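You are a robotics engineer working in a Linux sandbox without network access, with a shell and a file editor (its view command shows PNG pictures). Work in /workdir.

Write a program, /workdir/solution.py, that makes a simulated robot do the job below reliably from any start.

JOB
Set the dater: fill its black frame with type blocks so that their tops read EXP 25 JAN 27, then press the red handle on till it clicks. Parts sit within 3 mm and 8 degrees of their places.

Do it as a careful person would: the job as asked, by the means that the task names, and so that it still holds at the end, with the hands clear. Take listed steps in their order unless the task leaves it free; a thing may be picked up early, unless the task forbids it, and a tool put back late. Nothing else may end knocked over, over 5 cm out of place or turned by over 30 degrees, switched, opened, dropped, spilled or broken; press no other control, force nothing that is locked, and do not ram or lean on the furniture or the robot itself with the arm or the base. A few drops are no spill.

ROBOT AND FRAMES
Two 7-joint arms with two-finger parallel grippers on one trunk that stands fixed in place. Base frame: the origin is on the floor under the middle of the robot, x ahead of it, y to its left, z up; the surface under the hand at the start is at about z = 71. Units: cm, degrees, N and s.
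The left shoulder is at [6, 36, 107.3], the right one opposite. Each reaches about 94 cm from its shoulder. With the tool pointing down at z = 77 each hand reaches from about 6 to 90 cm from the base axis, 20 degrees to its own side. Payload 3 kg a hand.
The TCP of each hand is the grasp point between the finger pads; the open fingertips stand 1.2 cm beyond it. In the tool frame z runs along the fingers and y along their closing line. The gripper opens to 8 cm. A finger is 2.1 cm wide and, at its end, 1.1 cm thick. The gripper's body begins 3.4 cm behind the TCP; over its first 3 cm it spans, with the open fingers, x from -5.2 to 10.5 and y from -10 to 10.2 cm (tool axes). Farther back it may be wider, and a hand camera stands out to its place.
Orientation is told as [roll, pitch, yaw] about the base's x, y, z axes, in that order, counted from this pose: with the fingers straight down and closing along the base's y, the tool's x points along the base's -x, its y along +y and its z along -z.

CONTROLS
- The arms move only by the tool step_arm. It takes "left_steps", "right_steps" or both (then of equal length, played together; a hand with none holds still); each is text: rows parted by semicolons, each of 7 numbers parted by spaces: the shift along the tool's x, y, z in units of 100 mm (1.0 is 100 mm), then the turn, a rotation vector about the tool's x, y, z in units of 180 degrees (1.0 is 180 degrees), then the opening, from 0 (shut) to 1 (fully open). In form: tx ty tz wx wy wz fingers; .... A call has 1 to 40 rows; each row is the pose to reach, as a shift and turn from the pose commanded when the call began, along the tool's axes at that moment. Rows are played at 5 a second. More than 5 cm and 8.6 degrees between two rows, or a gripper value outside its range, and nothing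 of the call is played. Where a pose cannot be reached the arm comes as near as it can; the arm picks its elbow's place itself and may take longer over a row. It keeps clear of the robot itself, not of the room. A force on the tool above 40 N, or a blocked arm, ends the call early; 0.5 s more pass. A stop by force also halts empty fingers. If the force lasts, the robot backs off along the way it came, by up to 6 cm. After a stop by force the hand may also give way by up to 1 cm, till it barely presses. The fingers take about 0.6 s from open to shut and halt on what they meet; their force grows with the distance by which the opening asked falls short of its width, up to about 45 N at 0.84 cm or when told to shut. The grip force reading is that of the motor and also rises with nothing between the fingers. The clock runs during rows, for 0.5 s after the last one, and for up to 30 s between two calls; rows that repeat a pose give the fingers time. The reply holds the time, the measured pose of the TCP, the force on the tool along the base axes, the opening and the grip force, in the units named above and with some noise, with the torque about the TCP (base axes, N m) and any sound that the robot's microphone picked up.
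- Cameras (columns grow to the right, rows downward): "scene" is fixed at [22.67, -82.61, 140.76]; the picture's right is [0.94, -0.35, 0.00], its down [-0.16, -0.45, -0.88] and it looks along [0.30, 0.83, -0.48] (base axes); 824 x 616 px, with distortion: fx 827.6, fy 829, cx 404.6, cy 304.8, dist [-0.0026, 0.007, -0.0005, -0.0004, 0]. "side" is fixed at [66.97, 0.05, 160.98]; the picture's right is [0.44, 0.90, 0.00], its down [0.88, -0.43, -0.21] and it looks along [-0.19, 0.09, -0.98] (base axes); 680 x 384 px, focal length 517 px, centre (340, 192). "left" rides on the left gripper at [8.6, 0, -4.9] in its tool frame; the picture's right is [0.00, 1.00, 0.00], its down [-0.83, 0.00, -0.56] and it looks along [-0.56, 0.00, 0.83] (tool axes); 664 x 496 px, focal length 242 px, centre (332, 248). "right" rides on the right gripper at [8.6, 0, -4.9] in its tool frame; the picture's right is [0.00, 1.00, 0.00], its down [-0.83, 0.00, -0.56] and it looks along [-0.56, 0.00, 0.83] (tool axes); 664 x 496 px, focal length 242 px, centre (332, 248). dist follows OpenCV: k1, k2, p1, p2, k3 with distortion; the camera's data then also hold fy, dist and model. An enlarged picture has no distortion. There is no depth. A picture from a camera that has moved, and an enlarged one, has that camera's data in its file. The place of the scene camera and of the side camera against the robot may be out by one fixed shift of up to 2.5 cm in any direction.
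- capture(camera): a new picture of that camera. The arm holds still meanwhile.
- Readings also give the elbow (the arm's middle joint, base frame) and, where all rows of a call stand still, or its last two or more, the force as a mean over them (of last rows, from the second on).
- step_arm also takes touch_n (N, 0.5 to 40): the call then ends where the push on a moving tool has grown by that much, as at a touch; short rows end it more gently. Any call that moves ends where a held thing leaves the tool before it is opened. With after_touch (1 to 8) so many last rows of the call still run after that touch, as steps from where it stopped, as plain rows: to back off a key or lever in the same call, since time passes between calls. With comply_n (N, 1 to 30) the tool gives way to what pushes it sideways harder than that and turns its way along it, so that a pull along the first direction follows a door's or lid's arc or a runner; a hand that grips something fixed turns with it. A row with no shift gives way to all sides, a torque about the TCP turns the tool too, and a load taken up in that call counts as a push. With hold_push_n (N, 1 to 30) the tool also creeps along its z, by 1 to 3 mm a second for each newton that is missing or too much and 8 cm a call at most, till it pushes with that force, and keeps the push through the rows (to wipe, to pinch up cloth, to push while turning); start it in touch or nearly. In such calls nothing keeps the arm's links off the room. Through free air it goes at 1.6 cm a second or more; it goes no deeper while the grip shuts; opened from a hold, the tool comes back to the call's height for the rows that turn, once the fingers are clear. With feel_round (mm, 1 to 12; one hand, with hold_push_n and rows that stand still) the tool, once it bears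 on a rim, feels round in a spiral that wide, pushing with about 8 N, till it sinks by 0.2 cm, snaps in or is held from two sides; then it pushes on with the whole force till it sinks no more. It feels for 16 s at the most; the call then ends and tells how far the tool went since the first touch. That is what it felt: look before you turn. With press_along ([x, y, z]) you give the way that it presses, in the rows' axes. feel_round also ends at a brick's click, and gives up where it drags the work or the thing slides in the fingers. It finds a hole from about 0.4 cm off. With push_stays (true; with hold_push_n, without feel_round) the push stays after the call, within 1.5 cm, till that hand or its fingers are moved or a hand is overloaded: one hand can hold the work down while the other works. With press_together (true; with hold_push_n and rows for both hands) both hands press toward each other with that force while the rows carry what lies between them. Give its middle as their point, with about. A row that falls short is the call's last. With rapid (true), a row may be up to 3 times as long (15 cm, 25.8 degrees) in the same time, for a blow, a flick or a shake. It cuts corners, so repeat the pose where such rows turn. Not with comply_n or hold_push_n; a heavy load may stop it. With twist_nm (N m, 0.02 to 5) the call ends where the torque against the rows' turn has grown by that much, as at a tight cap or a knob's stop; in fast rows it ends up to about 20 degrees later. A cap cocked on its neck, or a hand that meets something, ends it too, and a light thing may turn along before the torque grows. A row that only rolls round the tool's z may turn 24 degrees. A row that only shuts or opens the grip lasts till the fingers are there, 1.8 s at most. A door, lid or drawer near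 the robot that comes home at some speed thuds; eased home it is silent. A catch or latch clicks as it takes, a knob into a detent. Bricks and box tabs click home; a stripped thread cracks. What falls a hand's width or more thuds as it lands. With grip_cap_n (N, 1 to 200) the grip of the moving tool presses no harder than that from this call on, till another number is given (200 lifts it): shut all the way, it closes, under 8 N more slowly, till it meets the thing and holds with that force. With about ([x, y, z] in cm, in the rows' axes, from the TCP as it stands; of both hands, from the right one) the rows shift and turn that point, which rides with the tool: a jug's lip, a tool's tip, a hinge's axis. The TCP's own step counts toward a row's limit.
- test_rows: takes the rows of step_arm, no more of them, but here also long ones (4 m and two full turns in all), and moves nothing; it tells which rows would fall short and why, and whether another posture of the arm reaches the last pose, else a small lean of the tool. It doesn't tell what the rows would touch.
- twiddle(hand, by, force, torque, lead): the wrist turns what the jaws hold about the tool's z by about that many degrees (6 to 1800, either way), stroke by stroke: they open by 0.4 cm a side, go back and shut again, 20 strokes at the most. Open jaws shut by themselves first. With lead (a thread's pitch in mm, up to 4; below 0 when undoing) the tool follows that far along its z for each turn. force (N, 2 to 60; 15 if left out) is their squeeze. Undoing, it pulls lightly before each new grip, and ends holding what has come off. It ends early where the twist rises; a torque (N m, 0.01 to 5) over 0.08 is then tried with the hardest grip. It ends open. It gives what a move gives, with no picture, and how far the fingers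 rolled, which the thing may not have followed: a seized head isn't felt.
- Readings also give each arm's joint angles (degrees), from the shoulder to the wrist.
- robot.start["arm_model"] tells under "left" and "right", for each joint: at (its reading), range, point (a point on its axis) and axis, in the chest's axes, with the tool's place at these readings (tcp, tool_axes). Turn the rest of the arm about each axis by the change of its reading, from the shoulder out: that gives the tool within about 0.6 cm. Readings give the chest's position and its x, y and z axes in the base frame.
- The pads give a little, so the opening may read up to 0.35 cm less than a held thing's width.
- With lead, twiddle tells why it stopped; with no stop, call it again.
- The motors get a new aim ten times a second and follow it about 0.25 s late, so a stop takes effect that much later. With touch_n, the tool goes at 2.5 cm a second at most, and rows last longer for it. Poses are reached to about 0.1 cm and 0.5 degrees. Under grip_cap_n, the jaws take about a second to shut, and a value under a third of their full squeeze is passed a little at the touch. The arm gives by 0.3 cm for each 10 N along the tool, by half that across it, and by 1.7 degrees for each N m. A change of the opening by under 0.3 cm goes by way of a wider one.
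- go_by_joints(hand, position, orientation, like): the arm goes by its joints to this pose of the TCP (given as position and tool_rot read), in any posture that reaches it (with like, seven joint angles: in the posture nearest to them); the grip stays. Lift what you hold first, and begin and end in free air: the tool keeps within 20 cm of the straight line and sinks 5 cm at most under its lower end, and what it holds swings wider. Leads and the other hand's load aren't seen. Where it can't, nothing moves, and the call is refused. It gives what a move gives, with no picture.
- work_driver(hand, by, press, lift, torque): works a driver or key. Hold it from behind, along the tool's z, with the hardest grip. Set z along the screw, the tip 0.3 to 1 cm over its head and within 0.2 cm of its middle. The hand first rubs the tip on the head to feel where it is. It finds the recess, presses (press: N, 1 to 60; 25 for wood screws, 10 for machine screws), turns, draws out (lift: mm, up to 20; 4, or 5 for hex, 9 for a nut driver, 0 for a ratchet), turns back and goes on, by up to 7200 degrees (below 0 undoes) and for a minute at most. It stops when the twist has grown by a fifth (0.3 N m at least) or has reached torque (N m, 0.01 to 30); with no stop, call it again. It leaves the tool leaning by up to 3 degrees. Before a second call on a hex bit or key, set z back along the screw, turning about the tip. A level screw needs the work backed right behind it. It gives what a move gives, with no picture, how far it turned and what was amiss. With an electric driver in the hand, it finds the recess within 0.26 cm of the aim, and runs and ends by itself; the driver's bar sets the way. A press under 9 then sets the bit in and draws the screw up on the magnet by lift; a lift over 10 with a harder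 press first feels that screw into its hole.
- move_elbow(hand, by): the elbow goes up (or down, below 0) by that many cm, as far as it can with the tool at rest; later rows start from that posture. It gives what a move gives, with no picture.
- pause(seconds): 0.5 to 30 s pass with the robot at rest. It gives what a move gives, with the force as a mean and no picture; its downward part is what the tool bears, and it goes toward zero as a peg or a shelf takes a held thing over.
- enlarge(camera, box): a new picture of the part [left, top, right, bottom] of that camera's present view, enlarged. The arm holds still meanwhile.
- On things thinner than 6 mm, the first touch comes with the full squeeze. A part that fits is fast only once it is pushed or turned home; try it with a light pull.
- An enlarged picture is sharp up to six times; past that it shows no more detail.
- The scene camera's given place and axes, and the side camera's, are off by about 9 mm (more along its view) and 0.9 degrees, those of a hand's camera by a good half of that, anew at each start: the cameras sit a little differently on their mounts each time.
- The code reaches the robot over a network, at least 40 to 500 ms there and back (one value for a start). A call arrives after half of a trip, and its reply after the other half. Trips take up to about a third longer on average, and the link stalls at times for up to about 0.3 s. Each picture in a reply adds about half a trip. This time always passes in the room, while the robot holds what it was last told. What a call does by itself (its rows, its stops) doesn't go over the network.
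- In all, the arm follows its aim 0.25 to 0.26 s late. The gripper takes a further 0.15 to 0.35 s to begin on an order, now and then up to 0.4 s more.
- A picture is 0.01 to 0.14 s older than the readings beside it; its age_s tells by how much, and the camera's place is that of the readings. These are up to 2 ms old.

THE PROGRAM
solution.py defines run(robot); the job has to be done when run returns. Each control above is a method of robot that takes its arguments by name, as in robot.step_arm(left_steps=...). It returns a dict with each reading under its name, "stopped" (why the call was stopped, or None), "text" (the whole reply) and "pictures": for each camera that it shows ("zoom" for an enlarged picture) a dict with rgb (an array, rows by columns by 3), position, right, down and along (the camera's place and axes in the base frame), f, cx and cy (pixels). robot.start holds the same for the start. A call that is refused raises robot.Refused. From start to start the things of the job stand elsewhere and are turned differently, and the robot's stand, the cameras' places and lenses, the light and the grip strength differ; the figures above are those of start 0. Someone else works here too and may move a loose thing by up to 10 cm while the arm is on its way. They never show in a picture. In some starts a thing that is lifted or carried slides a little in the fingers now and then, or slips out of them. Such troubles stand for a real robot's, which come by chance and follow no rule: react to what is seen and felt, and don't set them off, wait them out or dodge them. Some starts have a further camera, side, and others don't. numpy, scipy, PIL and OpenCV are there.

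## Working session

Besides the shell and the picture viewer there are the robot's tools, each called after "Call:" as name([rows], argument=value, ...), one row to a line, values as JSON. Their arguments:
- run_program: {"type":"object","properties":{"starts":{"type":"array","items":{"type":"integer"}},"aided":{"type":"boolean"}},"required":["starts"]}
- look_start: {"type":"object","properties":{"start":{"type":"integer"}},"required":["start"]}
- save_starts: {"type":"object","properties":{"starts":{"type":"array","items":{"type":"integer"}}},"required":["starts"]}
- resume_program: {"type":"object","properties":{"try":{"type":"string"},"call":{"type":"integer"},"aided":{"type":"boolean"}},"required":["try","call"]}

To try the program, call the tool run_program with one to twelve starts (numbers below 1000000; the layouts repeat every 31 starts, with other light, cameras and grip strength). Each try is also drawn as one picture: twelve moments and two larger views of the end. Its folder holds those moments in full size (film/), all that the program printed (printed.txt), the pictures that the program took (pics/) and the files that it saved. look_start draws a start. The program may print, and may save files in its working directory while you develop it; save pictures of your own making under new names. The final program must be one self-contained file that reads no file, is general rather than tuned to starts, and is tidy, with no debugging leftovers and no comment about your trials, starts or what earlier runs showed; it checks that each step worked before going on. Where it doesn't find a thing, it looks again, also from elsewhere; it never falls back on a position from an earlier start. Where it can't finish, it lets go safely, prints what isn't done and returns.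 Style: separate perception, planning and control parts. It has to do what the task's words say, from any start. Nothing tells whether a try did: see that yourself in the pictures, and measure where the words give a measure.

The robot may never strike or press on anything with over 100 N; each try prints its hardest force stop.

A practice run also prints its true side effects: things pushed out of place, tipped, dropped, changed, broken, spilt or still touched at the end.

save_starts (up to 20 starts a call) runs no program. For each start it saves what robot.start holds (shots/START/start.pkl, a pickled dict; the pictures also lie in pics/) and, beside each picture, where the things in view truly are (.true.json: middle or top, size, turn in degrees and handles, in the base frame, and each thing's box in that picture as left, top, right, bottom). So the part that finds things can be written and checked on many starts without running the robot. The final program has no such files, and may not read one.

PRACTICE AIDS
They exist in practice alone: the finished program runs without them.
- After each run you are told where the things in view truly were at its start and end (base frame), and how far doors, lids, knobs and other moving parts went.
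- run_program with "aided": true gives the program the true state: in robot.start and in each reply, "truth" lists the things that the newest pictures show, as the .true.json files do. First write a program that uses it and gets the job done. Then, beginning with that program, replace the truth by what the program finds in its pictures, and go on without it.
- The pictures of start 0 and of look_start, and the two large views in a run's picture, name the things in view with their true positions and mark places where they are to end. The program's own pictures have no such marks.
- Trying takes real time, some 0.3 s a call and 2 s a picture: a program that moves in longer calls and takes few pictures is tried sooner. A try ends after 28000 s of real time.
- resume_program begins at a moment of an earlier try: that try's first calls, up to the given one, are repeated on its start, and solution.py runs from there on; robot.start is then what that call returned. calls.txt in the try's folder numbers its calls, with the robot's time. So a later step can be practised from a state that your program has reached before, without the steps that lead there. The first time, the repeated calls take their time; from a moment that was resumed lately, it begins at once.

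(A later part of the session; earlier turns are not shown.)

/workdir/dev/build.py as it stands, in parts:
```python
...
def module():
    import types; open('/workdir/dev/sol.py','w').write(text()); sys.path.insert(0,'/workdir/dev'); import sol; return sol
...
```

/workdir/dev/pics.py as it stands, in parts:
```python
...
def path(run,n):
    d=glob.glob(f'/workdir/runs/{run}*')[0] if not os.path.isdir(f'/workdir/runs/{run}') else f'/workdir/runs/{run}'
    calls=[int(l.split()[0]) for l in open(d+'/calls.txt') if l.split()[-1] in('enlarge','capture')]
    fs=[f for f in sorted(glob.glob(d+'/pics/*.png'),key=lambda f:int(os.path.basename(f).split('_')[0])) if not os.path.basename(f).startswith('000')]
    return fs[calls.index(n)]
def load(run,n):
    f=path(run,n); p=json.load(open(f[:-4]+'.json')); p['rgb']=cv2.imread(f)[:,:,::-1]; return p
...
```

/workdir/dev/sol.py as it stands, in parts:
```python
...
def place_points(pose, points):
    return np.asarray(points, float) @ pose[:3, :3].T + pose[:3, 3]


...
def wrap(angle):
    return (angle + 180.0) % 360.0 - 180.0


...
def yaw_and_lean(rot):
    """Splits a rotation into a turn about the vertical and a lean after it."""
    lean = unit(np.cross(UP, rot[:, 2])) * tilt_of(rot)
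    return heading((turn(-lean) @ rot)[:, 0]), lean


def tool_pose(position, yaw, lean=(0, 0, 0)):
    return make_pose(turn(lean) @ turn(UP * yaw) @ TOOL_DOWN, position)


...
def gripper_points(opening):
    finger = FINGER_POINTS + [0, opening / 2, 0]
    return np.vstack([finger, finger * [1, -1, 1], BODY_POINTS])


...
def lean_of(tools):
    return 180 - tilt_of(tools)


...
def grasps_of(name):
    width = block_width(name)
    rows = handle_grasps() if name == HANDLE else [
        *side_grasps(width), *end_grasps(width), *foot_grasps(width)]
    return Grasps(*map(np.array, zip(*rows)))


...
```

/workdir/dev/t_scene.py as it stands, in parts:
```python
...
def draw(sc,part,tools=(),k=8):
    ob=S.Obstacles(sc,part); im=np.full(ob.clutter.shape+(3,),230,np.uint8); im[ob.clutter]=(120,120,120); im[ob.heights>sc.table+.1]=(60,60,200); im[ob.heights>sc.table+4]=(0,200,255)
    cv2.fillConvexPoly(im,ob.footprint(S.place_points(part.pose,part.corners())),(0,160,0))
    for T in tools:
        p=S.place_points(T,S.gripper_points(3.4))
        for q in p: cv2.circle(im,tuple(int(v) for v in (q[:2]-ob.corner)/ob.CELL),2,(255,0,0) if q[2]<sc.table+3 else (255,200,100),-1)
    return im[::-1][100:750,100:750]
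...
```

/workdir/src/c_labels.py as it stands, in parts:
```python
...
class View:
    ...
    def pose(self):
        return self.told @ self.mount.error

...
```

```bash
cd /workdir; for r in 134 135 136; do echo "=== $r"; grep -n -B8 "met something" runs/036_start$r/log.txt | cut -c1-260 | head -70; done
```

```text
=== 134
25- 178.7   glance#125 2 MISSED [71.63 -15.85 73.92 | 170.9 t0.0] res 16 err[-2.47  0.45  0.72] yaw0.9 tilt 90
26- 186.1   glance#130 2 MISSED [71.63 -15.85 73.92 | 170.9 t0.0] res 16 err[-2.47  0.45  0.72] yaw0.9 tilt 90
27- 190.1   glance#133 2 MISSED [71.63 -15.85 73.92 | 170.9 t0.0] res 16 err[-2.47  0.45  0.72] yaw0.9 tilt 90
28- 193.3   glance#136 2 seen [75.56 -16.48 71.65 | 172.2 t90.0] res 0 err[-0.03  0.03 -0.05] yaw126.0 tilt 90
29- 217.2   plan STOPOVER cost 46.0 HELPER open 3.4 tool [74.07 -16.27 72.77 | -7.8 l10.0] grasp [ 1.12 -0.   -1.5 ] goal [64.00 -17.50 71.62 | -120.0 t90.0]
30- 235.6   glance#155 2 seen [75.56 -16.48 71.65 | 172.2 t90.0] res 0 err[-0.03  0.03 -0.05] yaw126.0 tilt 90
31- 241.9    #159 {'touch_n': 4.0} [74.02, -16.3, 73.92] [-0.6, 0.3, 0.7] 3.42 ['stopped in row 19 (right hand): the force on the tool changed by as much as was asked; the commanded pose now ']
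32- 243.1    #161 {'touch_n': 4.0} [74.02, -16.29, 73.92] [-0.6, 0.1, 0.6] 3.42 ['stopped in row 2 (right hand): the force on the tool changed by as much as was asked; the commanded pose now l']
33: 243.1 !! Setback the fingers met something on their way down in reach_for
34- 245.0 !! unwind from [74.01 -16.36 78.89 | -7.7 l10.0] [7.5, 47.3, 9.7, 94.6, -21.5, 31.0, 39.0]
35- 249.8    unwound to [49.29 -21.28 103.44 | -0.1 l0.1]
36- 271.1   glance#180 2 seen [75.56 -16.48 71.65 | 172.2 t90.0] res 0 err[-0.03  0.03 -0.05] yaw126.0 tilt 90
37- 291.3   plan STOPOVER cost 46.3 HELPER open 3.4 tool [74.47 -16.33 72.70 | 172.2 l5.0] grasp [ 1.05  0.   -1.1 ] goal [74.50 -8.50 71.62 | 20.0 t90.0]
38- 312.7   glance#199 2 seen [75.56 -16.48 71.65 | 172.2 t90.0] res 0 err[-0.03  0.03 -0.05] yaw126.0 tilt 90
39- 319.1    #203 {'touch_n': 4.0} [74.46, -16.25, 73.98] [0.0, -0.9, 0.4] 3.42 ['stopped in row 19 (right hand): the force on the tool changed by as much as was asked; the commanded pose now ']
40- 320.3    #205 {'touch_n': 4.0} [74.46, -16.24, 73.98] [-0.2, -0.2, -0.4] 3.42 ['stopped in row 2 (right hand): the force on the tool changed by as much as was asked; the commanded pose now l']
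41: 320.3 !! Setback the fingers met something on their way down in reach_for
42- 322.1 !! unwind from [74.43 -16.23 78.78 | 172.1 l5.0] [-6.8, 53.6, 28.0, 87.9, -36.3, 42.9, -135.1]
43- 329.3    unwound to [49.29 -21.26 103.42 | 0.1 l0.2]
44- 350.6   glance#224 2 seen [75.56 -16.48 71.65 | 172.2 t90.0] res 0 err[-0.03  0.03 -0.05] yaw126.0 tilt 90
45- 374.1   plan STOPOVER cost 48.2 HELPER open 3.4 tool [74.47 -16.33 72.77 | -7.8 l10.0] grasp [ 1.12 -0.   -1.1 ] goal [64.00 -17.50 71.62 | -120.0 t90.0]
46- 393.3   glance#241 2 seen [75.56 -16.48 71.65 | 172.2 t90.0] res 0 err[-0.03  0.03 -0.05] yaw126.0 tilt 90
47- 399.4    #245 {'touch_n': 4.0} [74.47, -16.4, 74.17] [-0.3, -0.4, -0.6] 3.42 ['stopped in row 18 (right hand): the force on the tool changed by as much as was asked; the commanded pose now ']
48- 400.7    #247 {'touch_n': 4.0} [74.44, -16.4, 74.17] [0.2, 0.9, 0.7] 3.42 ['stopped in row 2 (right hand): the force on the tool changed by as much as was asked; the commanded pose now l']
49: 400.7 !! Setback the fingers met something on their way down in reach_for
50- 402.5 !! unwind from [74.42 -16.45 78.88 | -7.7 l10.1] [11.3, 55.8, 5.4, 73.1, -0.7, 60.6, 22.7]
51- 407.8    unwound to [49.30 -21.28 103.38 | -0.2 l0.2]
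52: 415.8 !! Unfinished the 2 block could not be fitted: the fingers met something on their way down in bring
--
68- 505.0   in True [-0.01 -0.04  0.35]
69- 508.6   glance#325 5 seen [77.29 15.19 74.54 | -135.0 t0.2] res 40 err[-0.12 -0.01 -0.06] yaw-0.0 tilt 0
70- 508.6 == 2 4
71- 513.3   glance#329 2 seen [75.56 -16.48 71.65 | 172.2 t90.0] res 0 err[-0.03  0.03 -0.05] yaw126.0 tilt 90
72- 539.0   plan STOPOVER cost 49.4 HELPER open 3.4 tool [74.47 -16.33 72.84 | 172.2 l15.0] grasp [ 1.19  0.   -1.1 ] goal [73.00 -8.50 71.62 | 40.0 t90.0]
73- 568.2   glance#348 2 seen [75.56 -16.48 71.65 | 172.2 t90.0] res 0 err[-0.03  0.03 -0.05] yaw126.0 tilt 90
74- 574.5    #352 {'touch_n': 4.0} [74.5, -16.29, 74.24] [-0.7, 0.5, -0.1] 3.42 ['stopped in row 18 (right hand): the force on the tool changed by as much as was asked; the commanded pose now ']
75- 575.8    #354 {'touch_n': 4.0} [74.51, -16.29, 74.24] [-0.3, -0.6, -0.2] 3.42 ['stopped in row 2 (right hand): the force on the tool changed by as much as was asked; the commanded pose now l']
76: 575.8 !! Setback the fingers met something on their way down in reach_for
77- 577.4 !! unwind from [74.53 -16.33 78.98 | 172.2 l14.8] [-5.0, 64.4, 31.8, 64.9, -24.1, 71.4, -147.4]
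78- 584.8    unwound to [49.34 -21.27 103.36 | -0.1 l0.1]
79- 606.3   glance#373 2 seen [75.56 -16.48 71.65 | 172.2 t90.0] res 0 err[-0.03  0.03 -0.05] yaw126.0 tilt 90
80- 633.6   plan STOPOVER cost 57.0 HELPER open 3.4 tool [73.77 -16.23 72.64 | 172.2 l25.0] grasp [ 0.99  0.   -1.8 ] goal [64.00 -16.00 71.62 | -160.0 t90.0]
81- 661.6   glance#392 2 seen [75.56 -16.48 71.65 | 172.2 t90.0] res 0 err[-0.03  0.03 -0.05] yaw126.0 tilt 90
82- 668.2    #396 {'touch_n': 4.0} [73.73, -16.1, 73.67] [-0.1, 0.4, 0.4] 3.42 ['stopped in row 20 (right hand): the force on the tool changed by as much as was asked; the commanded pose now ']
83- 669.4    #398 {'touch_n': 4.0} [73.75, -16.11, 73.68] [0.5, 0.4, -0.5] 3.42 ['stopped in row 2 (right hand): the force on the tool changed by as much as was asked; the commanded pose now l']
84: 669.4 !! Setback the fingers met something on their way down in reach_for
85- 671.2 !! unwind from [73.84 -16.20 79.02 | 172.2 l25.1] [2.8, 46.5, 12.5, 99.5, -59.3, 19.1, -108.3]
86- 678.0    unwound to [49.27 -21.28 103.44 | -0.2 l0.2]
87- 699.2   glance#417 2 seen [75.56 -16.48 71.65 | 172.2 t90.0] res 0 err[-0.03  0.03 -0.05] yaw126.0 tilt 90
88- 725.0   plan STOPOVER cost 57.4 HELPER open 4.2 tool [74.07 -16.27 72.31 | 82.2 l0.0] grasp [ 0.66  0.   -1.5 ] goal [74.50 -5.50 71.62 | -100.0 t90.0]
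89- 747.9   glance#434 2 seen [75.56 -16.48 71.65 | 172.2 t90.0] res 0 err[-0.03  0.03 -0.05] yaw126.0 tilt 90
90- 754.0    #438 {'touch_n': 4.0} [74.15, -16.21, 73.99] [1.1, 0.4, 0.7] 4.2 ['stopped in row 18 (right hand): the force on the tool changed by as much as was asked; the commanded pose now ']
91- 755.2    #440 {'touch_n': 4.0} [74.14, -16.19, 73.99] [-0.6, -0.3, 0.3] 4.2 ['stopped in row 2 (right hand): the force on the tool changed by as much as was asked; the commanded pose now l']
92: 755.2 !! Setback the fingers met something on their way down in reach_for
93- 756.9 !! unwind from [74.07 -16.25 78.75 | 82.2 l0.2] [2.5, 51.6, 16.8, 85.6, -18.8, 45.6, -55.7]
94- 762.1    unwound to [49.29 -21.33 103.46 | -0.2 l0.2]
95: 770.0 !! Unfinished the 2 block could not be fitted: the fingers met something on their way down in bring
--
125- 878.0   glance#535 JAN seen [75.55 13.33 74.58 | -134.8 t0.2] res 41 err[-0.05  0.04 -0.02] yaw0.2 tilt 0
126- 881.3 row False [[-0.06, -0.05, 0.03], [-0.07, -0.02, 0.04], [0.01, 0.03, 0.01], [-0.03, 0.01, 0.01]]
127- 881.3 == 2 1
128- 884.4   glance#542 2 seen [75.56 -16.48 71.65 | 172.2 t90.0] res 0 err[-0.03  0.03 -0.05] yaw126.0 tilt 90
129- 907.3   plan STOPOVER cost 58.5 HELPER open 3.4 tool [73.77 -16.23 72.67 | -7.8 l30.0] grasp [ 1.02 -0.   -1.8 ] goal [74.50 -4.00 71.62 | -100.0 t90.0]
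130- 928.8   glance#559 2 seen [75.56 -16.48 71.65 | 172.2 t90.0] res 0 err[-0.03  0.03 -0.05] yaw126.0 tilt 90
131- 935.5    #563 {'touch_n': 4.0} [73.8, -16.2, 73.71] [1.0, 0.0, -0.5] 3.44 ['stopped in row 21 (right hand): the force on the tool changed by as much as was asked; the commanded pose now ']
132- 936.8    #565 {'touch_n': 4.0} [73.8, -16.19, 73.7] [-0.6, 0.6, 1.1] 3.44 ['stopped in row 2 (right hand): the force on the tool changed by as much as was asked; the commanded pose now l']
133: 936.8 !! Setback the fingers met something on their way down in reach_for
134- 938.6 !! unwind from [73.82 -16.19 79.06 | -7.6 l29.9] [32.7, 47.0, -18.9, 105.8, -21.6, 2.7, 51.6]
135- 943.4    unwound to [49.34 -21.33 103.39 | -0.1 l0.4]
136- 964.9   glance#584 2 seen [75.56 -16.48 71.65 | 172.2 t90.0] res 0 err[-0.03  0.03 -0.05] yaw126.0 tilt 90
=== 135
52- 249.2   glance#194 5 MISSED [73.84 4.54 74.89 | -134.9 t0.2] res 0 err[ 0.05 -0.07  0.29] yaw0.1 tilt 0
53- 252.4   glance#198 5 seen [73.72 4.58 74.54 | -135.1 t0.7] res 45 err[-0.06 -0.01 -0.06] yaw-0.1 tilt 0
54- 252.4 == 2 4
55- 255.8   glance#201 2 seen [66.83 -6.65 71.62 | 35.3 t90.0] res 0 err[-0.04 -0.08 -0.08] yaw133.2 tilt 90
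56- 273.4   plan STOPOVER cost 45.0 fitter open 3.4 tool [67.49 -6.18 72.67 | -144.7 l5.0] grasp [ 1.05 -0.   -0.8 ] goal [73.00 -5.50 71.60 | -20.0 t90.0]
57- 285.9   glance#214 2 seen [66.83 -6.65 71.62 | 35.3 t90.0] res 0 err[-0.04 -0.08 -0.08] yaw133.2 tilt 90
58- 292.1    #218 {'touch_n': 4.0} [67.5, -6.21, 73.48] [0.1, -0.7, -0.1] 3.43 ['stopped in row 20 (left hand): the force on the tool changed by as much as was asked; the commanded pose now l']
59- 293.2    #220 {'touch_n': 4.0} [67.51, -6.22, 73.48] [0.0, 0.0, -0.6] 3.43 ['stopped in row 2 (left hand): the force on the tool changed by as much as was asked; the commanded pose now li']
60: 293.2 !! Setback the fingers met something on their way down in reach_for
61- 294.9 !! unwind from [67.44 -6.21 78.78 | -144.8 l4.9] [26.1, 56.9, 12.6, 74.6, -20.2, 49.2, -98.6]
62- 301.0    unwound to [57.23 22.35 104.72 | 0.1 l0.2]
63- 311.7   glance#235 2 seen [66.83 -6.65 71.62 | 35.3 t90.0] res 0 err[-0.04 -0.08 -0.08] yaw133.2 tilt 90
64- 330.9   plan STOPOVER cost 44.9 fitter open 3.4 tool [67.49 -6.18 72.67 | 35.3 l5.0] grasp [ 1.05  0.   -0.8 ] goal [73.00 -5.50 71.60 | -20.0 t90.0]
65- 342.3   glance#248 2 seen [66.83 -6.65 71.62 | 35.3 t90.0] res 0 err[-0.04 -0.08 -0.08] yaw133.2 tilt 90
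66- 348.8    #252 {'touch_n': 4.0} [67.46, -6.28, 73.46] [0.5, -0.2, 0.4] 3.43 ['stopped in row 21 (left hand): the force on the tool changed by as much as was asked; the commanded pose now l']
67- 349.9    #254 {'touch_n': 4.0} [67.46, -6.3, 73.46] [-0.8, 0.2, 0.9] 3.43 ['stopped in row 2 (left hand): the force on the tool changed by as much as was asked; the commanded pose now li']
68: 349.9 !! Setback the fingers met something on their way down in reach_for
--
76- 420.0   hold#295 MISSED [72.87 -5.46 78.23 | -19.8 t89.8]  err[-0.12  0.04 -0.08] yaw172.5 tilt 89
77- 428.6    #301 {'touch_n': 4.0} [74.2, -5.84, 73.33] [-0.4, 0.0, 0.7] 2.09 ['stopped in row 5 (right hand): the force on the tool changed by as much as was asked; the commanded pose now l']
78- 432.0   glance#304 2 seen [73.13 -5.44 71.60 | -20.1 t90.0] res 0 err[ 0.03  0.04 -0.1 ] yaw17.3 tilt 90
79- 444.5   glance#312 2 seen [73.13 -5.44 71.60 | -20.1 t90.0] res 0 err[ 0.03  0.04 -0.1 ] yaw17.3 tilt 90
80- 468.5   plan STOPOVER cost 40.5 fitter open 3.4 tool [73.31 -5.51 72.62 | -20.1 l30.0] grasp [ 1.02  0.   -0.2 ] goal [82.00 18.50 73.90 | -140.0 t0.0]
81- 482.6   glance#325 2 seen [73.13 -5.44 71.60 | -20.1 t90.0] res 0 err[ 0.03  0.04 -0.1 ] yaw17.3 tilt 90
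82- 490.5    #331 {'touch_n': 4.0} [73.39, -5.51, 73.14] [-0.2, -0.3, 0.8] 3.43 ['stopped in row 3 (left hand): the force on the tool changed by as much as was asked; the commanded pose now li']
83- 491.8    #333 {'touch_n': 4.0} [73.41, -5.51, 73.11] [-0.6, -1.1, 0.0] 3.43 ['stopped in row 3 (left hand): the force on the tool changed by as much as was asked; the commanded pose now li']
84: 491.8 !! Setback the fingers met something on their way down in reach_for
85- 493.6 !! unwind from [73.35 -5.53 79.10 | -20.1 l30.1] [42.9, 57.8, -12.8, 84.6, 6.7, 9.6, 12.4]
86- 499.0    unwound to [57.24 22.27 104.68 | 0.0 l0.1]
87: 507.1 !! Unfinished the 2 block could not be fitted: the fingers met something on their way down in bring
=== 136
29- 233.5    #142 {'touch_n': 4.0} [74.13, -0.5, 72.78] [0.2, -0.4, 0.4] 2.08 ['stopped in row 4 (left hand): the force on the tool changed by as much as was asked; the commanded pose now li']
30- 237.4   glance#145 2 seen [72.98 0.46 71.61 | -39.7 t90.0] res 0 err[ 0.03  0.   -0.09] yaw89.4 tilt 90
31- 241.8   glance#149 2 seen [72.98 0.46 71.61 | -39.7 t90.0] res 0 err[ 0.03  0.   -0.09] yaw89.4 tilt 90
32- 255.3   plan STOPOVER cost 25.0 HELPER open 3.4 tool [73.37 0.14 72.66 | -39.7 l35.0] grasp [ 1.05  0.   -0.5 ] goal [74.50 -1.00 73.91 | -80.0 t0.0]
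33- 284.6 calibrated right doubt 0.023 mount [-0.23 -0.25  0.36] [-0.3   0.72 -0.02] z [74.37 74.36 74.38 74.37]
34- 295.8   glance#180 2 seen [72.98 0.46 71.61 | -39.7 t90.0] res 0 err[ 0.03  0.   -0.09] yaw89.4 tilt 90
35- 303.2    #184 {'touch_n': 4.0} [73.4, 0.17, 74.16] [0.0, -0.5, -0.1] 3.39 ['stopped in row 19 (right hand): the force on the tool changed by as much as was asked; the commanded pose now ']
36- 304.9    #186 {'touch_n': 4.0} [73.28, 0.15, 74.13] [0.0, 0.5, -0.5] 3.39 ['stopped in row 3 (right hand): the force on the tool changed by as much as was asked; the commanded pose now l']
37: 304.9 !! Setback the fingers met something on their way down in reach_for
```

```bash
cd /workdir; cat dev/pics.py; python3 dev/pics.py 036_start134 155 199 241 434; sed -n 1,28p runs/036_start134/log.txt | cut -c1-220
```

```text
import sys,json,glob,os; import numpy as np, cv2
def path(run,n):
    d=glob.glob(f'/workdir/runs/{run}*')[0] if not os.path.isdir(f'/workdir/runs/{run}') else f'/workdir/runs/{run}'
    calls=[int(l.split()[0]) for l in open(d+'/calls.txt') if l.split()[-1] in('enlarge','capture')]
    fs=[f for f in sorted(glob.glob(d+'/pics/*.png'),key=lambda f:int(os.path.basename(f).split('_')[0])) if not os.path.basename(f).startswith('000')]
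    return fs[calls.index(n)]
def load(run,n):
    f=path(run,n); p=json.load(open(f[:-4]+'.json')); p['rgb']=cv2.imread(f)[:,:,::-1]; return p
def mount(S,run,side='left'):
    import re
    l=[l for l in open(f'/workdir/runs/{run}/log.txt') if 'calibrated '+side in l][0]
    v=np.array(' '.join(re.findall(r'\[(.*?)\]',l)[:2]).split(),float); m=S.Mount(); m.error=S.small_pose(v); return m
if __name__=='__main__':
    ims=[]; run=None
    for a in sys.argv[1:]:
        if 'start' in a: run=a; continue
        im=cv2.resize(cv2.imread(path(run,int(a))),(400,300),interpolation=cv2.INTER_AREA); cv2.putText(im,run[4:]+' #'+a,(4,16),0,.5,(0,255,255),1); ims.append(im)
    w=min(4,len(ims)); ims+=[ims[0]*0]*(-len(ims)%w)
    cv2.imwrite('/workdir/dev/t1.png',np.vstack([np.hstack(ims[i:i+w]) for i in range(0,len(ims),w)]))
  34.8 calibrated left doubt 0.021 mount [ 0.36  0.11 -0.13] [-0.52  0.27  0.46] z [74.33 74.34 74.32 73.89 73.92 73.92 73.91 73.94 73.91]
  39.4 measure_frame#38 True [76.67 14.50 73.39 | -135.0 t0.0]
  39.4 table 70.92 frame [76.67 14.50 73.39 | -135.0 t0.0]
       JUN [65.89 -4.01 74.33 | -134.9 t0.2] res 39
       1 [60.03 -1.39 74.27 | -135.0 t1.4] res 26
       3 [58.05 -11.86 74.37 | -135.0 t1.0] res 24
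       7 [68.37 9.21 73.92 | 30.8 t0.0] res 21
       JAN [72.02 16.87 73.92 | -121.2 t0.0] res 19
       EXP [76.80 2.13 73.92 | -53.3 t0.0] res 16
       2 [71.63 -15.85 73.92 | 170.9 t0.0] res 16
       5 [79.11 -4.38 73.92 | -91.9 t0.0] res 15
       2 [77.96 -9.08 73.92 | -119.1 t0.0] res 14
       handle [88.47 9.70 72.51 | 79.7 t0.0] res 0
  39.4 == 2 1
  44.4   glance#41 2 seen [77.98 -9.11 73.92 | -119.0 t0.0] res 45 err[-0.02 -0.01 -0.08] yaw0.0 tilt 0
  62.7   plan STOPOVER cost 12.7 HELPER open 2.6 tool [77.98 -9.11 73.72 | 151.0 l0.0] grasp [ 0.   0.  -0.2] goal [65.50 -14.50 73.92 | -120.0 t0.0]
  90.8 calibrated right doubt 0.040 mount [ 0.11  0.48 -0.48] [ 0.38 -0.48  0.31] z [74.35 74.36 74.34]
  94.2   glance#72 2 seen [78.05 -9.12 73.92 | -119.5 t0.0] res 41 err[ 0.05 -0.02 -0.08] yaw-0.5 tilt 0
 102.4   grip 2 gap 1.31 at [78.02 -9.00 73.79 | 150.3 l0.3]
 107.5 !! SABOTAGE lean 55 [71.17 -12.00 84.17 | -120.0 t55.0]
 109.1 !! Dropped sabotage in put_down
 109.1    TRUE [([66.5, -10.0, 71.7], -31.0, 90), ([74.1, -16.3, 71.7], 170.0, 90)]
 109.1 !! search 2 near [ 71.11 -12.08  84.05]
 165.5    found#117 ['[71.63 -15.85 73.92 | 170.9 t0.0]', '[75.56 -16.48 71.65 | 172.2 t90.0]']
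 178.7   glance#125 2 MISSED [71.63 -15.85 73.92 | 170.9 t0.0] res 16 err[-2.47  0.45  0.72] yaw0.9 tilt 90
 186.1   glance#130 2 MISSED [71.63 -15.85 73.92 | 170.9 t0.0] res 16 err[-2.47  0.45  0.72] yaw0.9 tilt 90
 190.1   glance#133 2 MISSED [71.63 -15.85 73.92 | 170.9 t0.0] res 16 err[-2.47  0.45  0.72] yaw0.9 tilt 90
 193.3   glance#136 2 seen [75.56 -16.48 71.65 | 172.2 t90.0] res 0 err[-0.03  0.03 -0.05] yaw126.0 tilt 90
```

View /workdir/dev/t1.png

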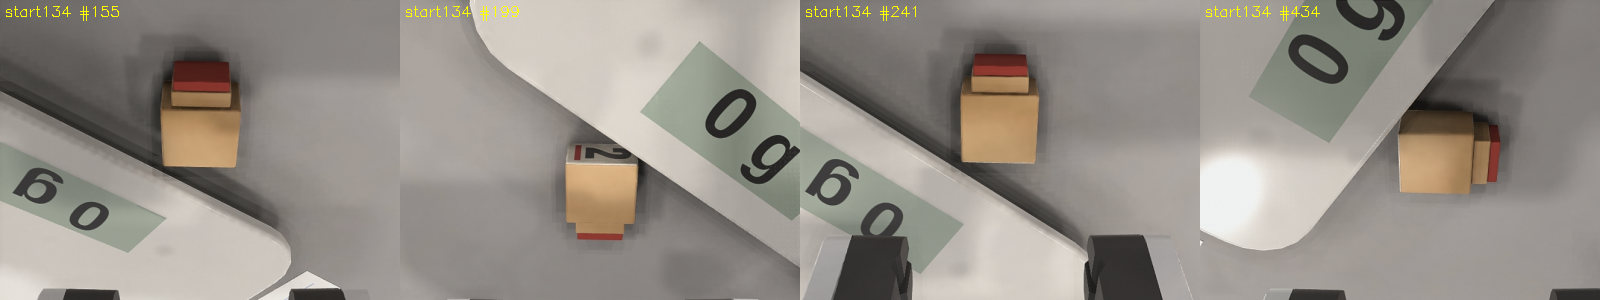

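```bash
cd /workdir; python3 dev/pics.py 036_start135 214 248 312 325 036_start136 145 149 180; sed -n 68,100p runs/036_start135/log.txt | cut -c1-200; sed -n 14,60p runs/036_start136/log.txt | cut -c1-200
```

```text
 349.9 !! Setback the fingers met something on their way down in reach_for
 351.6 !! unwind from [67.39 -6.30 78.78 | 35.3 l4.9] [40.8, 56.0, -7.5, 75.6, 2.2, 46.7, 70.5]
 356.3    unwound to [57.23 22.34 104.69 | 0.3 l0.1]
 367.0   glance#269 2 seen [66.83 -6.65 71.62 | 35.3 t90.0] res 0 err[-0.04 -0.08 -0.08] yaw133.2 tilt 90
 385.0   plan STOPOVER cost 48.8 HELPER open 3.4 tool [67.73 -6.01 72.81 | 35.3 l15.0] grasp [ 1.19  0.   -1.1 ] goal [73.00 -5.50 71.60 | -20.0 t90.0]
 406.0   glance#286 2 seen [66.83 -6.65 71.62 | 35.3 t90.0] res 0 err[-0.04 -0.08 -0.08] yaw133.2 tilt 90
 413.2    #290 {'touch_n': 4.0} [67.82, -6.04, 73.19] [-0.2, -0.1, -0.7] 3.42 ['stopped in row 22 (right hand): the force on the tool changed by as much as was asked; the commanded pose now ']
 414.8   grip 2 gap 2.09 at [67.82 -6.04 73.20 | 35.5 l15.0]
 420.0   hold#295 MISSED [72.87 -5.46 78.23 | -19.8 t89.8]  err[-0.12  0.04 -0.08] yaw172.5 tilt 89
 428.6    #301 {'touch_n': 4.0} [74.2, -5.84, 73.33] [-0.4, 0.0, 0.7] 2.09 ['stopped in row 5 (right hand): the force on the tool changed by as much as was asked; the commanded pose now l']
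 432.0   glance#304 2 seen [73.13 -5.44 71.60 | -20.1 t90.0] res 0 err[ 0.03  0.04 -0.1 ] yaw17.3 tilt 90
 444.5   glance#312 2 seen [73.13 -5.44 71.60 | -20.1 t90.0] res 0 err[ 0.03  0.04 -0.1 ] yaw17.3 tilt 90
 468.5   plan STOPOVER cost 40.5 fitter open 3.4 tool [73.31 -5.51 72.62 | -20.1 l30.0] grasp [ 1.02  0.   -0.2 ] goal [82.00 18.50 73.90 | -140.0 t0.0]
 482.6   glance#325 2 seen [73.13 -5.44 71.60 | -20.1 t90.0] res 0 err[ 0.03  0.04 -0.1 ] yaw17.3 tilt 90
 490.5    #331 {'touch_n': 4.0} [73.39, -5.51, 73.14] [-0.2, -0.3, 0.8] 3.43 ['stopped in row 3 (left hand): the force on the tool changed by as much as was asked; the commanded pose now li']
 491.8    #333 {'touch_n': 4.0} [73.41, -5.51, 73.11] [-0.6, -1.1, 0.0] 3.43 ['stopped in row 3 (left hand): the force on the tool changed by as much as was asked; the commanded pose now li']
 491.8 !! Setback the fingers met something on their way down in reach_for
 493.6 !! unwind from [73.35 -5.53 79.10 | -20.1 l30.1] [42.9, 57.8, -12.8, 84.6, 6.7, 9.6, 12.4]
 499.0    unwound to [57.24 22.27 104.68 | 0.0 l0.1]
 507.1 !! Unfinished the 2 block could not be fitted: the fingers met something on their way down in bring
 507.1 == 7 5
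 510.7   glance#348 7 seen [66.76 -27.36 73.90 | 127.4 t0.0] res 56 err[ 0.06 -0.06 -0.1 ] yaw-0.6 tilt 0
 523.2   plan STOPOVER cost 23.0 HELPER open 3.4 tool [66.58 -27.12 73.70 | 127.4 l5.0] grasp [ 0.3  0.  -0.2] goal [58.00 -26.50 73.90 | 140.0 t0.0]
 536.7   glance#365 7 seen [66.74 -27.25 73.90 | 127.5 t0.0] res 43 err[ 0.04  0.05 -0.1 ] yaw-0.5 tilt 0
 544.5   grip 7 gap 2.11 at [66.57 -27.06 73.65 | 127.7 l5.2]
 548.7 !! Dropped the part slipped out of the fingers in play
 548.7    TRUE [([58.0, -26.5, 72.5], 140.0, 0)]
 548.7 !! search 7 near [ 57.7  -26.28  80.25]
 549.6    #375 {} [57.71, -26.33, 80.29] [-0.1, -0.9, -0.3] 0.0 ['stopped in row 1 (right hand): the held thing left the tool; the commanded pose is now the measured one']
 551.5    found#378 ['[58.03 -26.42 73.90 | 139.7 t0.0]']
 565.2   glance#386 7 seen [58.06 -26.54 73.90 | 139.8 t0.0] res 45 err[ 0.06 -0.04 -0.1 ] yaw-0.2 tilt 0
 565.2   plan final cost 9.8 fitter open 3.4 tool [57.60 -26.16 73.70 | -40.2 l5.0] grasp [ 0.6 -0.  -0.2] goal [68.99 -0.29 74.49 | -135.0 t0.0]
 568.2   glance#389 7 seen [58.03 -26.57 73.90 | 139.7 t0.0] res 37 err[ 0.03 -0.07 -0.1 ] yaw-0.3 tilt 0
  51.4 == 2 1
  57.0   glance#43 2 seen [84.46 -0.67 73.91 | -104.8 t0.0] res 47 err[ 0.06  0.03 -0.09] yaw0.2 tilt 0
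  73.1   plan STOPOVER cost 12.1 fitter open 2.6 tool [83.91 -0.52 73.71 | 165.2 l30.0] grasp [-0.   -0.57 -0.2 ] goal [74.50 0.50 73.91 | -100.0 t0.0]
  83.1   glance#58 2 seen [84.43 -0.66 73.91 | -104.8 t0.0] res 59 err[ 0.03  0.04 -0.09] yaw0.2 tilt 0
  92.3   grip 2 gap 1.32 at [83.87 -0.54 73.71 | 165.2 l29.9]
  98.3 !! SABOTAGE lean 55 [75.95 0.36 83.02 | -100.6 t54.7]
 100.2 !! Dropped sabotage in put_down
 100.2    TRUE [([82.2, -6.8, 72.4], -48.0, 120), ([62.5, -24.2, 72.5], -19.0, 0)]
 100.2 !! search 2 near [75.36  0.39 83.08]
 168.7    found#107 ['[62.58 -24.09 74.14 | -18.9 t0.3]', '[81.24 -5.91 71.65 | -39.6 t117.8]']
 177.8   glance#112 2 seen [81.24 -5.91 71.65 | -39.6 t117.8] res 0 err[-0.02 -0.04 -0.05] yaw172.4 tilt 120
 197.2   plan STOPOVER cost 38.0 fitter open 3.4 tool [81.88 -6.40 73.34 | -45.6 l38.1] grasp [ 1.12  0.   -1.5 ] goal [73.00 0.50 71.61 | -40.0 t90.0]
 207.0   glance#125 2 seen [81.24 -5.91 71.65 | -39.6 t117.8] res 0 err[-0.02 -0.04 -0.05] yaw172.4 tilt 120
 218.5   grip 2 gap 2.10 at [81.92 -6.39 73.31 | -45.6 l37.9]
 223.6   hold#136 MISSED [73.01 0.52 78.17 | -40.0 t90.3]  err[-0.05 -0.05 -0.13] yaw135.5 tilt 92
 233.5    #142 {'touch_n': 4.0} [74.13, -0.5, 72.78] [0.2, -0.4, 0.4] 2.08 ['stopped in row 4 (left hand): the force on the tool changed by as much as was asked; the commanded pose now li']
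 237.4   glance#145 2 seen [72.98 0.46 71.61 | -39.7 t90.0] res 0 err[ 0.03  0.   -0.09] yaw89.4 tilt 90
 241.8   glance#149 2 seen [72.98 0.46 71.61 | -39.7 t90.0] res 0 err[ 0.03  0.   -0.09] yaw89.4 tilt 90
 255.3   plan STOPOVER cost 25.0 HELPER open 3.4 tool [73.37 0.14 72.66 | -39.7 l35.0] grasp [ 1.05  0.   -0.5 ] goal [74.50 -1.00 73.91 | -80.0 t0.0]
 284.6 calibrated right doubt 0.023 mount [-0.23 -0.25  0.36] [-0.3   0.72 -0.02] z [74.37 74.36 74.38 74.37]
 295.8   glance#180 2 seen [72.98 0.46 71.61 | -39.7 t90.0] res 0 err[ 0.03  0.   -0.09] yaw89.4 tilt 90
 303.2    #184 {'touch_n': 4.0} [73.4, 0.17, 74.16] [0.0, -0.5, -0.1] 3.39 ['stopped in row 19 (right hand): the force on the tool changed by as much as was asked; the commanded pose now ']
 304.9    #186 {'touch_n': 4.0} [73.28, 0.15, 74.13] [0.0, 0.5, -0.5] 3.39 ['stopped in row 3 (right hand): the force on the tool changed by as much as was asked; the commanded pose now l']
 304.9 !! Setback the fingers met something on their way down in reach_for
 306.9 !! unwind from [73.34 0.10 79.17 | -39.7 l34.9] [44.3, 58.8, -15.4, 75.6, -31.6, 42.7, 99.6]
 312.8    unwound to [54.01 -31.74 102.21 | 0.0 l0.1]
 334.9   glance#205 2 seen [72.98 0.46 71.61 | -39.7 t90.0] res 0 err[ 0.03  0.   -0.09] yaw89.4 tilt 90
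 357.8   plan STOPOVER cost 32.3 fitter open 3.4 tool [73.83 -0.24 72.57 | -39.7 l0.0] grasp [ 0.96  0.   -1.1 ] goal [74.50 2.00 71.61 | -20.0 t90.0]
 373.7   glance#218 2 MISSED [72.98 0.46 71.61 | -39.7 t90.0] res 0 err[ 2.43  6.2  -0.09] yaw87.4 tilt 90
 378.3   glance#222 2 MISSED [72.98 0.46 71.61 | -39.7 t90.0] res 0 err[ 2.43  6.2  -0.09] yaw87.4 tilt 90
 382.4   glance#225 2 MISSED [72.98 0.46 71.61 | -39.7 t90.0] res 0 err[ 2.43  6.2  -0.09] yaw87.4 tilt 90
 388.3   glance#228 2 MISSED [72.98 0.46 71.61 | -39.7 t90.0] res 0 err[ 2.43  6.2  -0.09] yaw87.4 tilt 90
 391.9   glance#231 2 seen [62.56 -24.23 73.91 | -19.3 t0.0] res 47 err[ 0.06 -0.03 -0.09] yaw-0.3 tilt 0
 391.9   plan final cost 10.8 fitter open 3.4 tool [62.56 -24.23 74.06 | 160.7 l15.0] grasp [0.   0.   0.15] goal [75.16 12.88 74.50 | -135.0 t0.0]
 395.8   glance#234 2 seen [62.59 -24.17 73.91 | -18.7 t0.0] res 52 err[ 0.09  0.03 -0.09] yaw0.3 tilt 0
 404.9   grip 2 gap 2.10 at [62.55 -24.11 74.14 | 161.5 l15.3]
 423.7   hold#249 moved [-0.04 -0.01 -0.07] [ 0.9 -0.5 -0.5] [75.23 12.93 77.98 | -134.2 t1.1]  err[ 0.06  0.03 -0.02] yaw-0.2 tilt 1
 429.6   touch at [ 0.06 -0.04  0.33]
 429.6   hold#254 moved [-0.01 -0.    0.  ] [ 0.2 -0.2 -0.1] [75.09 12.88 74.83 | -134.7 t0.3]  err[-0.   -0.03 -0.07] yaw-0.7 tilt 0
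 429.6   in True [ 0.05 -0.04  0.33]
 433.7   glance#257 2 seen [75.11 12.87 74.55 | -135.0 t0.5] res 51 err[ 0.02 -0.02 -0.05] yaw0.0 tilt 0
 433.7 == 5 2
 438.5   glance#261 5 seen [59.85 4.95 73.91 | 139.4 t0.0] res 49 err[ 0.15  0.05 -0.09] yaw0.4 tilt 0
 438.5   plan final cost 2.7 fitter open 3.4 tool [59.62 5.15 74.06 | -40.6 l0.0] grasp [ 0.3  -0.    0.15] goal [73.88 11.61 74.50 | -135.0 t0.0]
 443.5   glance#264 5 seen [59.87 4.96 73.91 | 139.2 t0.0] res 44 err[ 0.17  0.06 -0.09] yaw0.2 tilt 0
 452.7   grip 5 gap 2.11 at [59.73 5.16 74.09 | -40.8 l0.1]
 462.6   hold#275 moved [-0.03 -0.06 -0.02] [-0.8  0.  -0. ] [73.90 11.55 77.93 | -134.8 t0.9]  err[ 0.09  0.07 -0.07] yaw0.2 tilt 1
```

View /workdir/dev/t1.png

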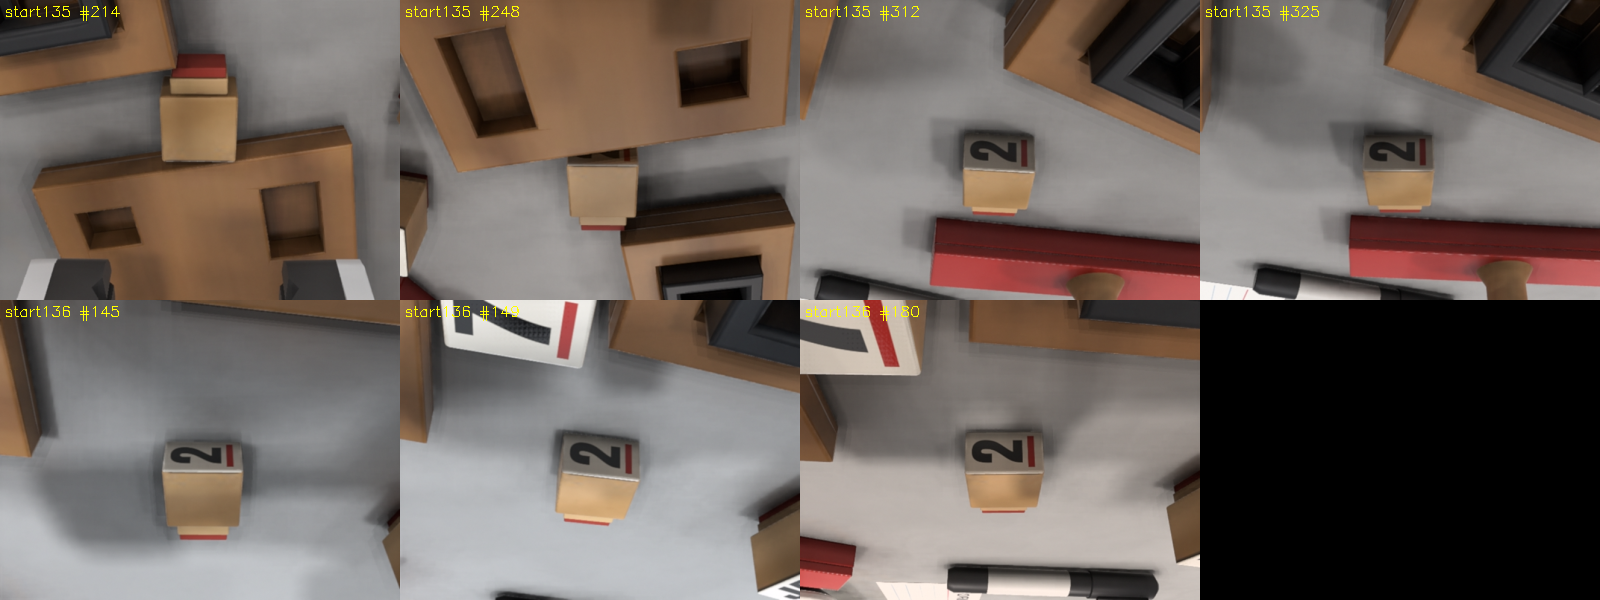

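```bash
cd /workdir; cat dev/t_scene.py; ls runs/036_start135 runs/036_start136; cat runs/036_start136/printed.txt | head -40 | cut -c1-250
```

```text
import sys,pickle,time,glob; sys.path.insert(0,'/workdir/dev'); import build; S=build.module(); import numpy as np, cv2
np.set_printoptions(precision=1,suppress=True)
L=S.Reach(np.array([6,36,107.3]),-45); R=S.Reach(np.array([6,-36,107.3]),45)
def load(f):
    d=pickle.load(open(f,'rb')); sc=S.Scene(); sc.table,sc.frame,sc.bare=d['table'],d['frame'],d['bare']; sc.parts=[S.Part(*p) for p in d['parts']]
    return sc,sc.parts[d['part']],d['pocket']
def draw(sc,part,tools=(),k=8):
    ob=S.Obstacles(sc,part); im=np.full(ob.clutter.shape+(3,),230,np.uint8); im[ob.clutter]=(120,120,120); im[ob.heights>sc.table+.1]=(60,60,200); im[ob.heights>sc.table+4]=(0,200,255)
    cv2.fillConvexPoly(im,ob.footprint(S.place_points(part.pose,part.corners())),(0,160,0))
    for T in tools:
        p=S.place_points(T,S.gripper_points(3.4))
        for q in p: cv2.circle(im,tuple(int(v) for v in (q[:2]-ob.corner)/ob.CELL),2,(255,0,0) if q[2]<sc.table+3 else (255,200,100),-1)
    return im[::-1][100:750,100:750]
if __name__=='__main__':
    cv2.imwrite('/workdir/dev/t2.png',np.hstack([cv2.resize(draw(*load(f)[:2]),(520,520),interpolation=cv2.INTER_AREA) for f in sys.argv[1:]]))
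runs/036_start135:
calls.txt
film
film.png
log.txt
pics
printed.txt
scene1.pkl
scene2.pkl
scene3.pkl
scene4.pkl
scene5.pkl
scene6.pkl
scene7.pkl
scene8.pkl
solution.py

runs/036_start136:
calls.txt
film
film.png
log.txt
pics
printed.txt
scene1.pkl
scene2.pkl
scene3.pkl
scene4.pkl
scene5.pkl
solution.py
The dater reads EXP 25 JAN 27 and its handle is on.
```

```bash
cd /workdir; export OMP_NUM_THREADS=1 OPENBLAS_NUM_THREADS=1; cat > /tmp/tstop.py <<'E'
import sys; sys.path.insert(0,'/workdir/dev'); from t_scene import *
ims=[]
for f,reach,pos,lean in (('runs/036_start135/scene4.pkl',L,(73.39,-5.51,73.14),30),('runs/036_start136/scene2.pkl',R,(73.4,0.17,74.16),35)):
    sc,part,k=load(f); print(part.name,part.pose[:3,3],[(p.name,p.pose[:3,3]) for p in sc.parts])
    G=S.grasps_of(part.name); T=part.pose@G.tools
    want=np.array([1.02,0,-0.2]) if lean==30 else np.array([1.05,0,-.5])
    i=np.argmin(np.linalg.norm(G.tools[:,:3,3]-want,axis=1)+np.abs(S.lean_of(T)-lean)+np.abs(S.wrap(np.array([S.yaw_and_lean(t[:3,:3]@S.TOOL_DOWN)[0] for t in T])-(-20.1 if lean==30 else -39.7))))
    t=T[i].copy(); print(t[:3,3],t[:3,2]); t[:3,3]=pos
    p=S.place_points(t,S.BODY_POINTS); print('lowest body',np.sort(p[:,2])[:30:3], p[p[:,2].argmin()])
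    ims.append(draw(sc,part,[t]))
cv2.imwrite('dev/t2.png',np.hstack(ims))
E
python3 /tmp/tstop.py
```

```text
2 [73.1 -5.4 71.6] [('JUN', array([ 62.4, -14.7,  74.3])), ('3', array([ 54.6, -22.5,  74.3])), ('JAN', array([ 62.4, -22.6,  73.9])), ('7', array([ 66.7, -27.4,  73.9])), ('1', array([ 56.5, -12.1,  74.2])), ('EXP', array([ 72.7, -11.6,  73.9])), ('handle', array([82.2, -3.8, 72.5])), ('2', array([75. ,  5.8, 74.6])), ('5', array([73.7,  4.6, 74.5])), ('2', array([73.1, -5.4, 71.6]))]
[73.3 -5.5 72.6] [ 0.5 -0.2 -0.9]
lowest body [72.7 73.2 74.6 74.6 74.6 74.6 74.6 74.6 74.9 75.2] [62.5 -3.  72.7]
2 [73.   0.5 71.6] [('1', array([56.6, -5. , 74.4])), ('JUN', array([62.5, -7.6, 74.3])), ('EXP', array([ 58.4, -11.7,  74.3])), ('3', array([ 54.7, -15.4,  74.3])), ('5', array([59.8,  4.9, 73.9])), ('7', array([67.1,  2.4, 73.9])), ('2', array([ 62.6, -24.1,  74.1])), ('JAN', array([79.6,  4.6, 73.9])), ('handle', array([ 69.2, -15.3,  72.5])), ('2', array([73. ,  0.5, 71.6]))]
[73.4  0.1 72.7] [ 0.4 -0.4 -0.8]
lowest body [72.7 73.1 75.1 75.2 75.2 75.2 75.2 75.2 75.2 75.9] [64.1  6.1 72.7]
```

```bash
cd /workdir; export OMP_NUM_THREADS=1 OPENBLAS_NUM_THREADS=1; cat src/a_geo.py | sed -n 1,127p; ls runs/036_start136/film | head -20; cat start0/pics/000_scene.json | head -c 900
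```

```text
"""Set the dater: fill its frame with EXP 25 JAN 27, then press the handle on.

Units are cm, degrees and N. A pose is a 4 x 4 matrix in the base frame.
"""
from collections import defaultdict
from contextlib import suppress
from dataclasses import dataclass
from functools import lru_cache
from itertools import combinations, product

import cv2
import numpy as np
from scipy import ndimage
from scipy.optimize import least_squares
from scipy.spatial.transform import Rotation

# ======================================================================================
# Geometry
# ======================================================================================

UP = np.array([0.0, 0.0, 1.0])
TOOL_DOWN = np.diag([-1.0, 1.0, -1.0])


def turn(vector):
    """The rotation matrix of a rotation vector."""
    return Rotation.from_rotvec(vector, degrees=True).as_matrix()


def turn_vector(rot):
    return Rotation.from_matrix(rot).as_rotvec(degrees=True)


def make_pose(rot=np.eye(3), position=(0, 0, 0)):
    pose = np.eye(4)
    pose[:3, :3], pose[:3, 3] = rot, position
    return pose


def level_pose(position, yaw):
    return make_pose(turn(UP * yaw), position)


def small_pose(six):
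    """The pose of a shift and a rotation vector."""
    return make_pose(turn(six[3:]), six[:3])


def shifted(pose, shift):
    return make_pose(pose[:3, :3], pose[:3, 3] + shift)


def place_points(pose, points):
    return np.asarray(points, float) @ pose[:3, :3].T + pose[:3, 3]


def place_in_each(poses, points):
    return points @ poses[:, :3, :3].transpose(0, 2, 1) + poses[:, None, :3, 3]


def lattice(*axes):
    return np.array(list(product(*axes)), float)


def unit(vector):
    return vector / np.maximum(np.linalg.norm(vector, axis=-1, keepdims=True), 1e-9)


def wrap(angle):
    return (angle + 180.0) % 360.0 - 180.0


def heading(vector):
    return np.degrees(np.arctan2(vector[..., 1], vector[..., 0]))


def direction(yaw):
    return turn(UP * yaw)[:, 0]


def tilt_of(pose):
    return np.degrees(np.arccos(np.clip(pose[..., 2, 2], -1, 1)))


def distance(a, b):
    return np.linalg.norm(a[:3, 3] - b[:3, 3])


def angle_between(a, b):
    return np.linalg.norm(turn_vector(a[:3, :3].T @ b[:3, :3]))


def is_near(a, b, shift, angle):
    return distance(a, b) < shift and angle_between(a, b) < angle


def between(a, b, share):
    step = np.linalg.inv(a) @ b
    return a @ make_pose(turn(share * turn_vector(step[:3, :3])), share * step[:3, 3])


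def same_way_round(pose, like):
    """The pose, turned end for end if that makes it more like the other one."""
    return pose if pose[:3, 0] @ like[:3, 0] >= 0 else pose @ level_pose((0, 0, 0), 180)


def yaw_and_lean(rot):
    """Splits a rotation into a turn about the vertical and a lean after it."""
    lean = unit(np.cross(UP, rot[:, 2])) * tilt_of(rot)
    return heading((turn(-lean) @ rot)[:, 0]), lean


def tool_pose(position, yaw, lean=(0, 0, 0)):
    return make_pose(turn(lean) @ turn(UP * yaw) @ TOOL_DOWN, position)


def crossing(start_a, through_a, start_b, through_b):
    """The point nearest to two lines, and how far apart they pass."""
    a, b = through_a - start_a, through_b - start_b
    s, t = np.linalg.lstsq(np.c_[a, -b], start_b - start_a, rcond=None)[0]
    a, b = start_a + s * a, start_b + t * b
    return (a + b) / 2, np.linalg.norm(a - b)


def box_corners(low, high):
    return lattice(*zip(low, high))

00_0s.png
01_41s.png
02_73s.png
03_123s.png
04_161s.png
05_234s.png
06_296s.png
07_413s.png
08_512s.png
09_729s.png
10_856s.png
11_995s.png
{"position": [22.67, -82.61, 140.76], "right": [0.9383, -0.3457, 0.0], "down": [-0.1644, -0.4461, -0.8798], "along": [0.3042, 0.8255, -0.4754], "f": 827.6, "cx": 404.6, "cy": 304.8, "fy": 829.0, "dist": [-0.0026, 0.007, -0.0005, -0.0004, 0], "model": "radial", "age_s": 0.044}
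```

```bash
cd /workdir; export OMP_NUM_THREADS=1 OPENBLAS_NUM_THREADS=1; cat > /tmp/tg.py <<'E'
import sys,json; sys.path.insert(0,'/workdir/dev'); import build; S=build.module(); import numpy as np, cv2
ims=[]
for cam in ('scene',):
    c=json.load(open(f'start0/pics/000_{cam}.json')); im=cv2.imread(f'start0/pics/000_{cam}.png')
    for pos in ([50.47,24.24,100.14],[66.89,-19.46,103.62]):
        T=S.tool_pose(pos,0)
        def pr(P):
            d=S.place_points(T,P)-c['position']; z=d@c['along']; return np.c_[d@c['right']/z*c['f']+c['cx'], d@c['down']/z*c['f']+c['cy']]
        u=pr(S.gripper_points(8)); m=pr([[3,0,-5]])[0]; r=110 if pos[1]<0 else 80; k=400/r
        M=np.array([[k,0,400-k*m[0]],[0,k,400-k*m[1]]]); z=cv2.warpAffine(im,M,(800,800),flags=cv2.INTER_CUBIC)
        for q in u: cv2.circle(z,tuple(np.int32(k*(q-m)+400).tolist()),2,(0,255,0),-1)
        for q in pr([[10.5,2.1,-3.45],[10.5,-2.1,-3.45],[8.6,0,-4.9]]): cv2.circle(z,tuple(np.int32(k*(q-m)+400).tolist()),4,(0,0,255),-1)
        ims.append(z)
cv2.imwrite('dev/t2.png',np.hstack(ims))
E
python3 /tmp/tg.py
```

```text
(no output)
```

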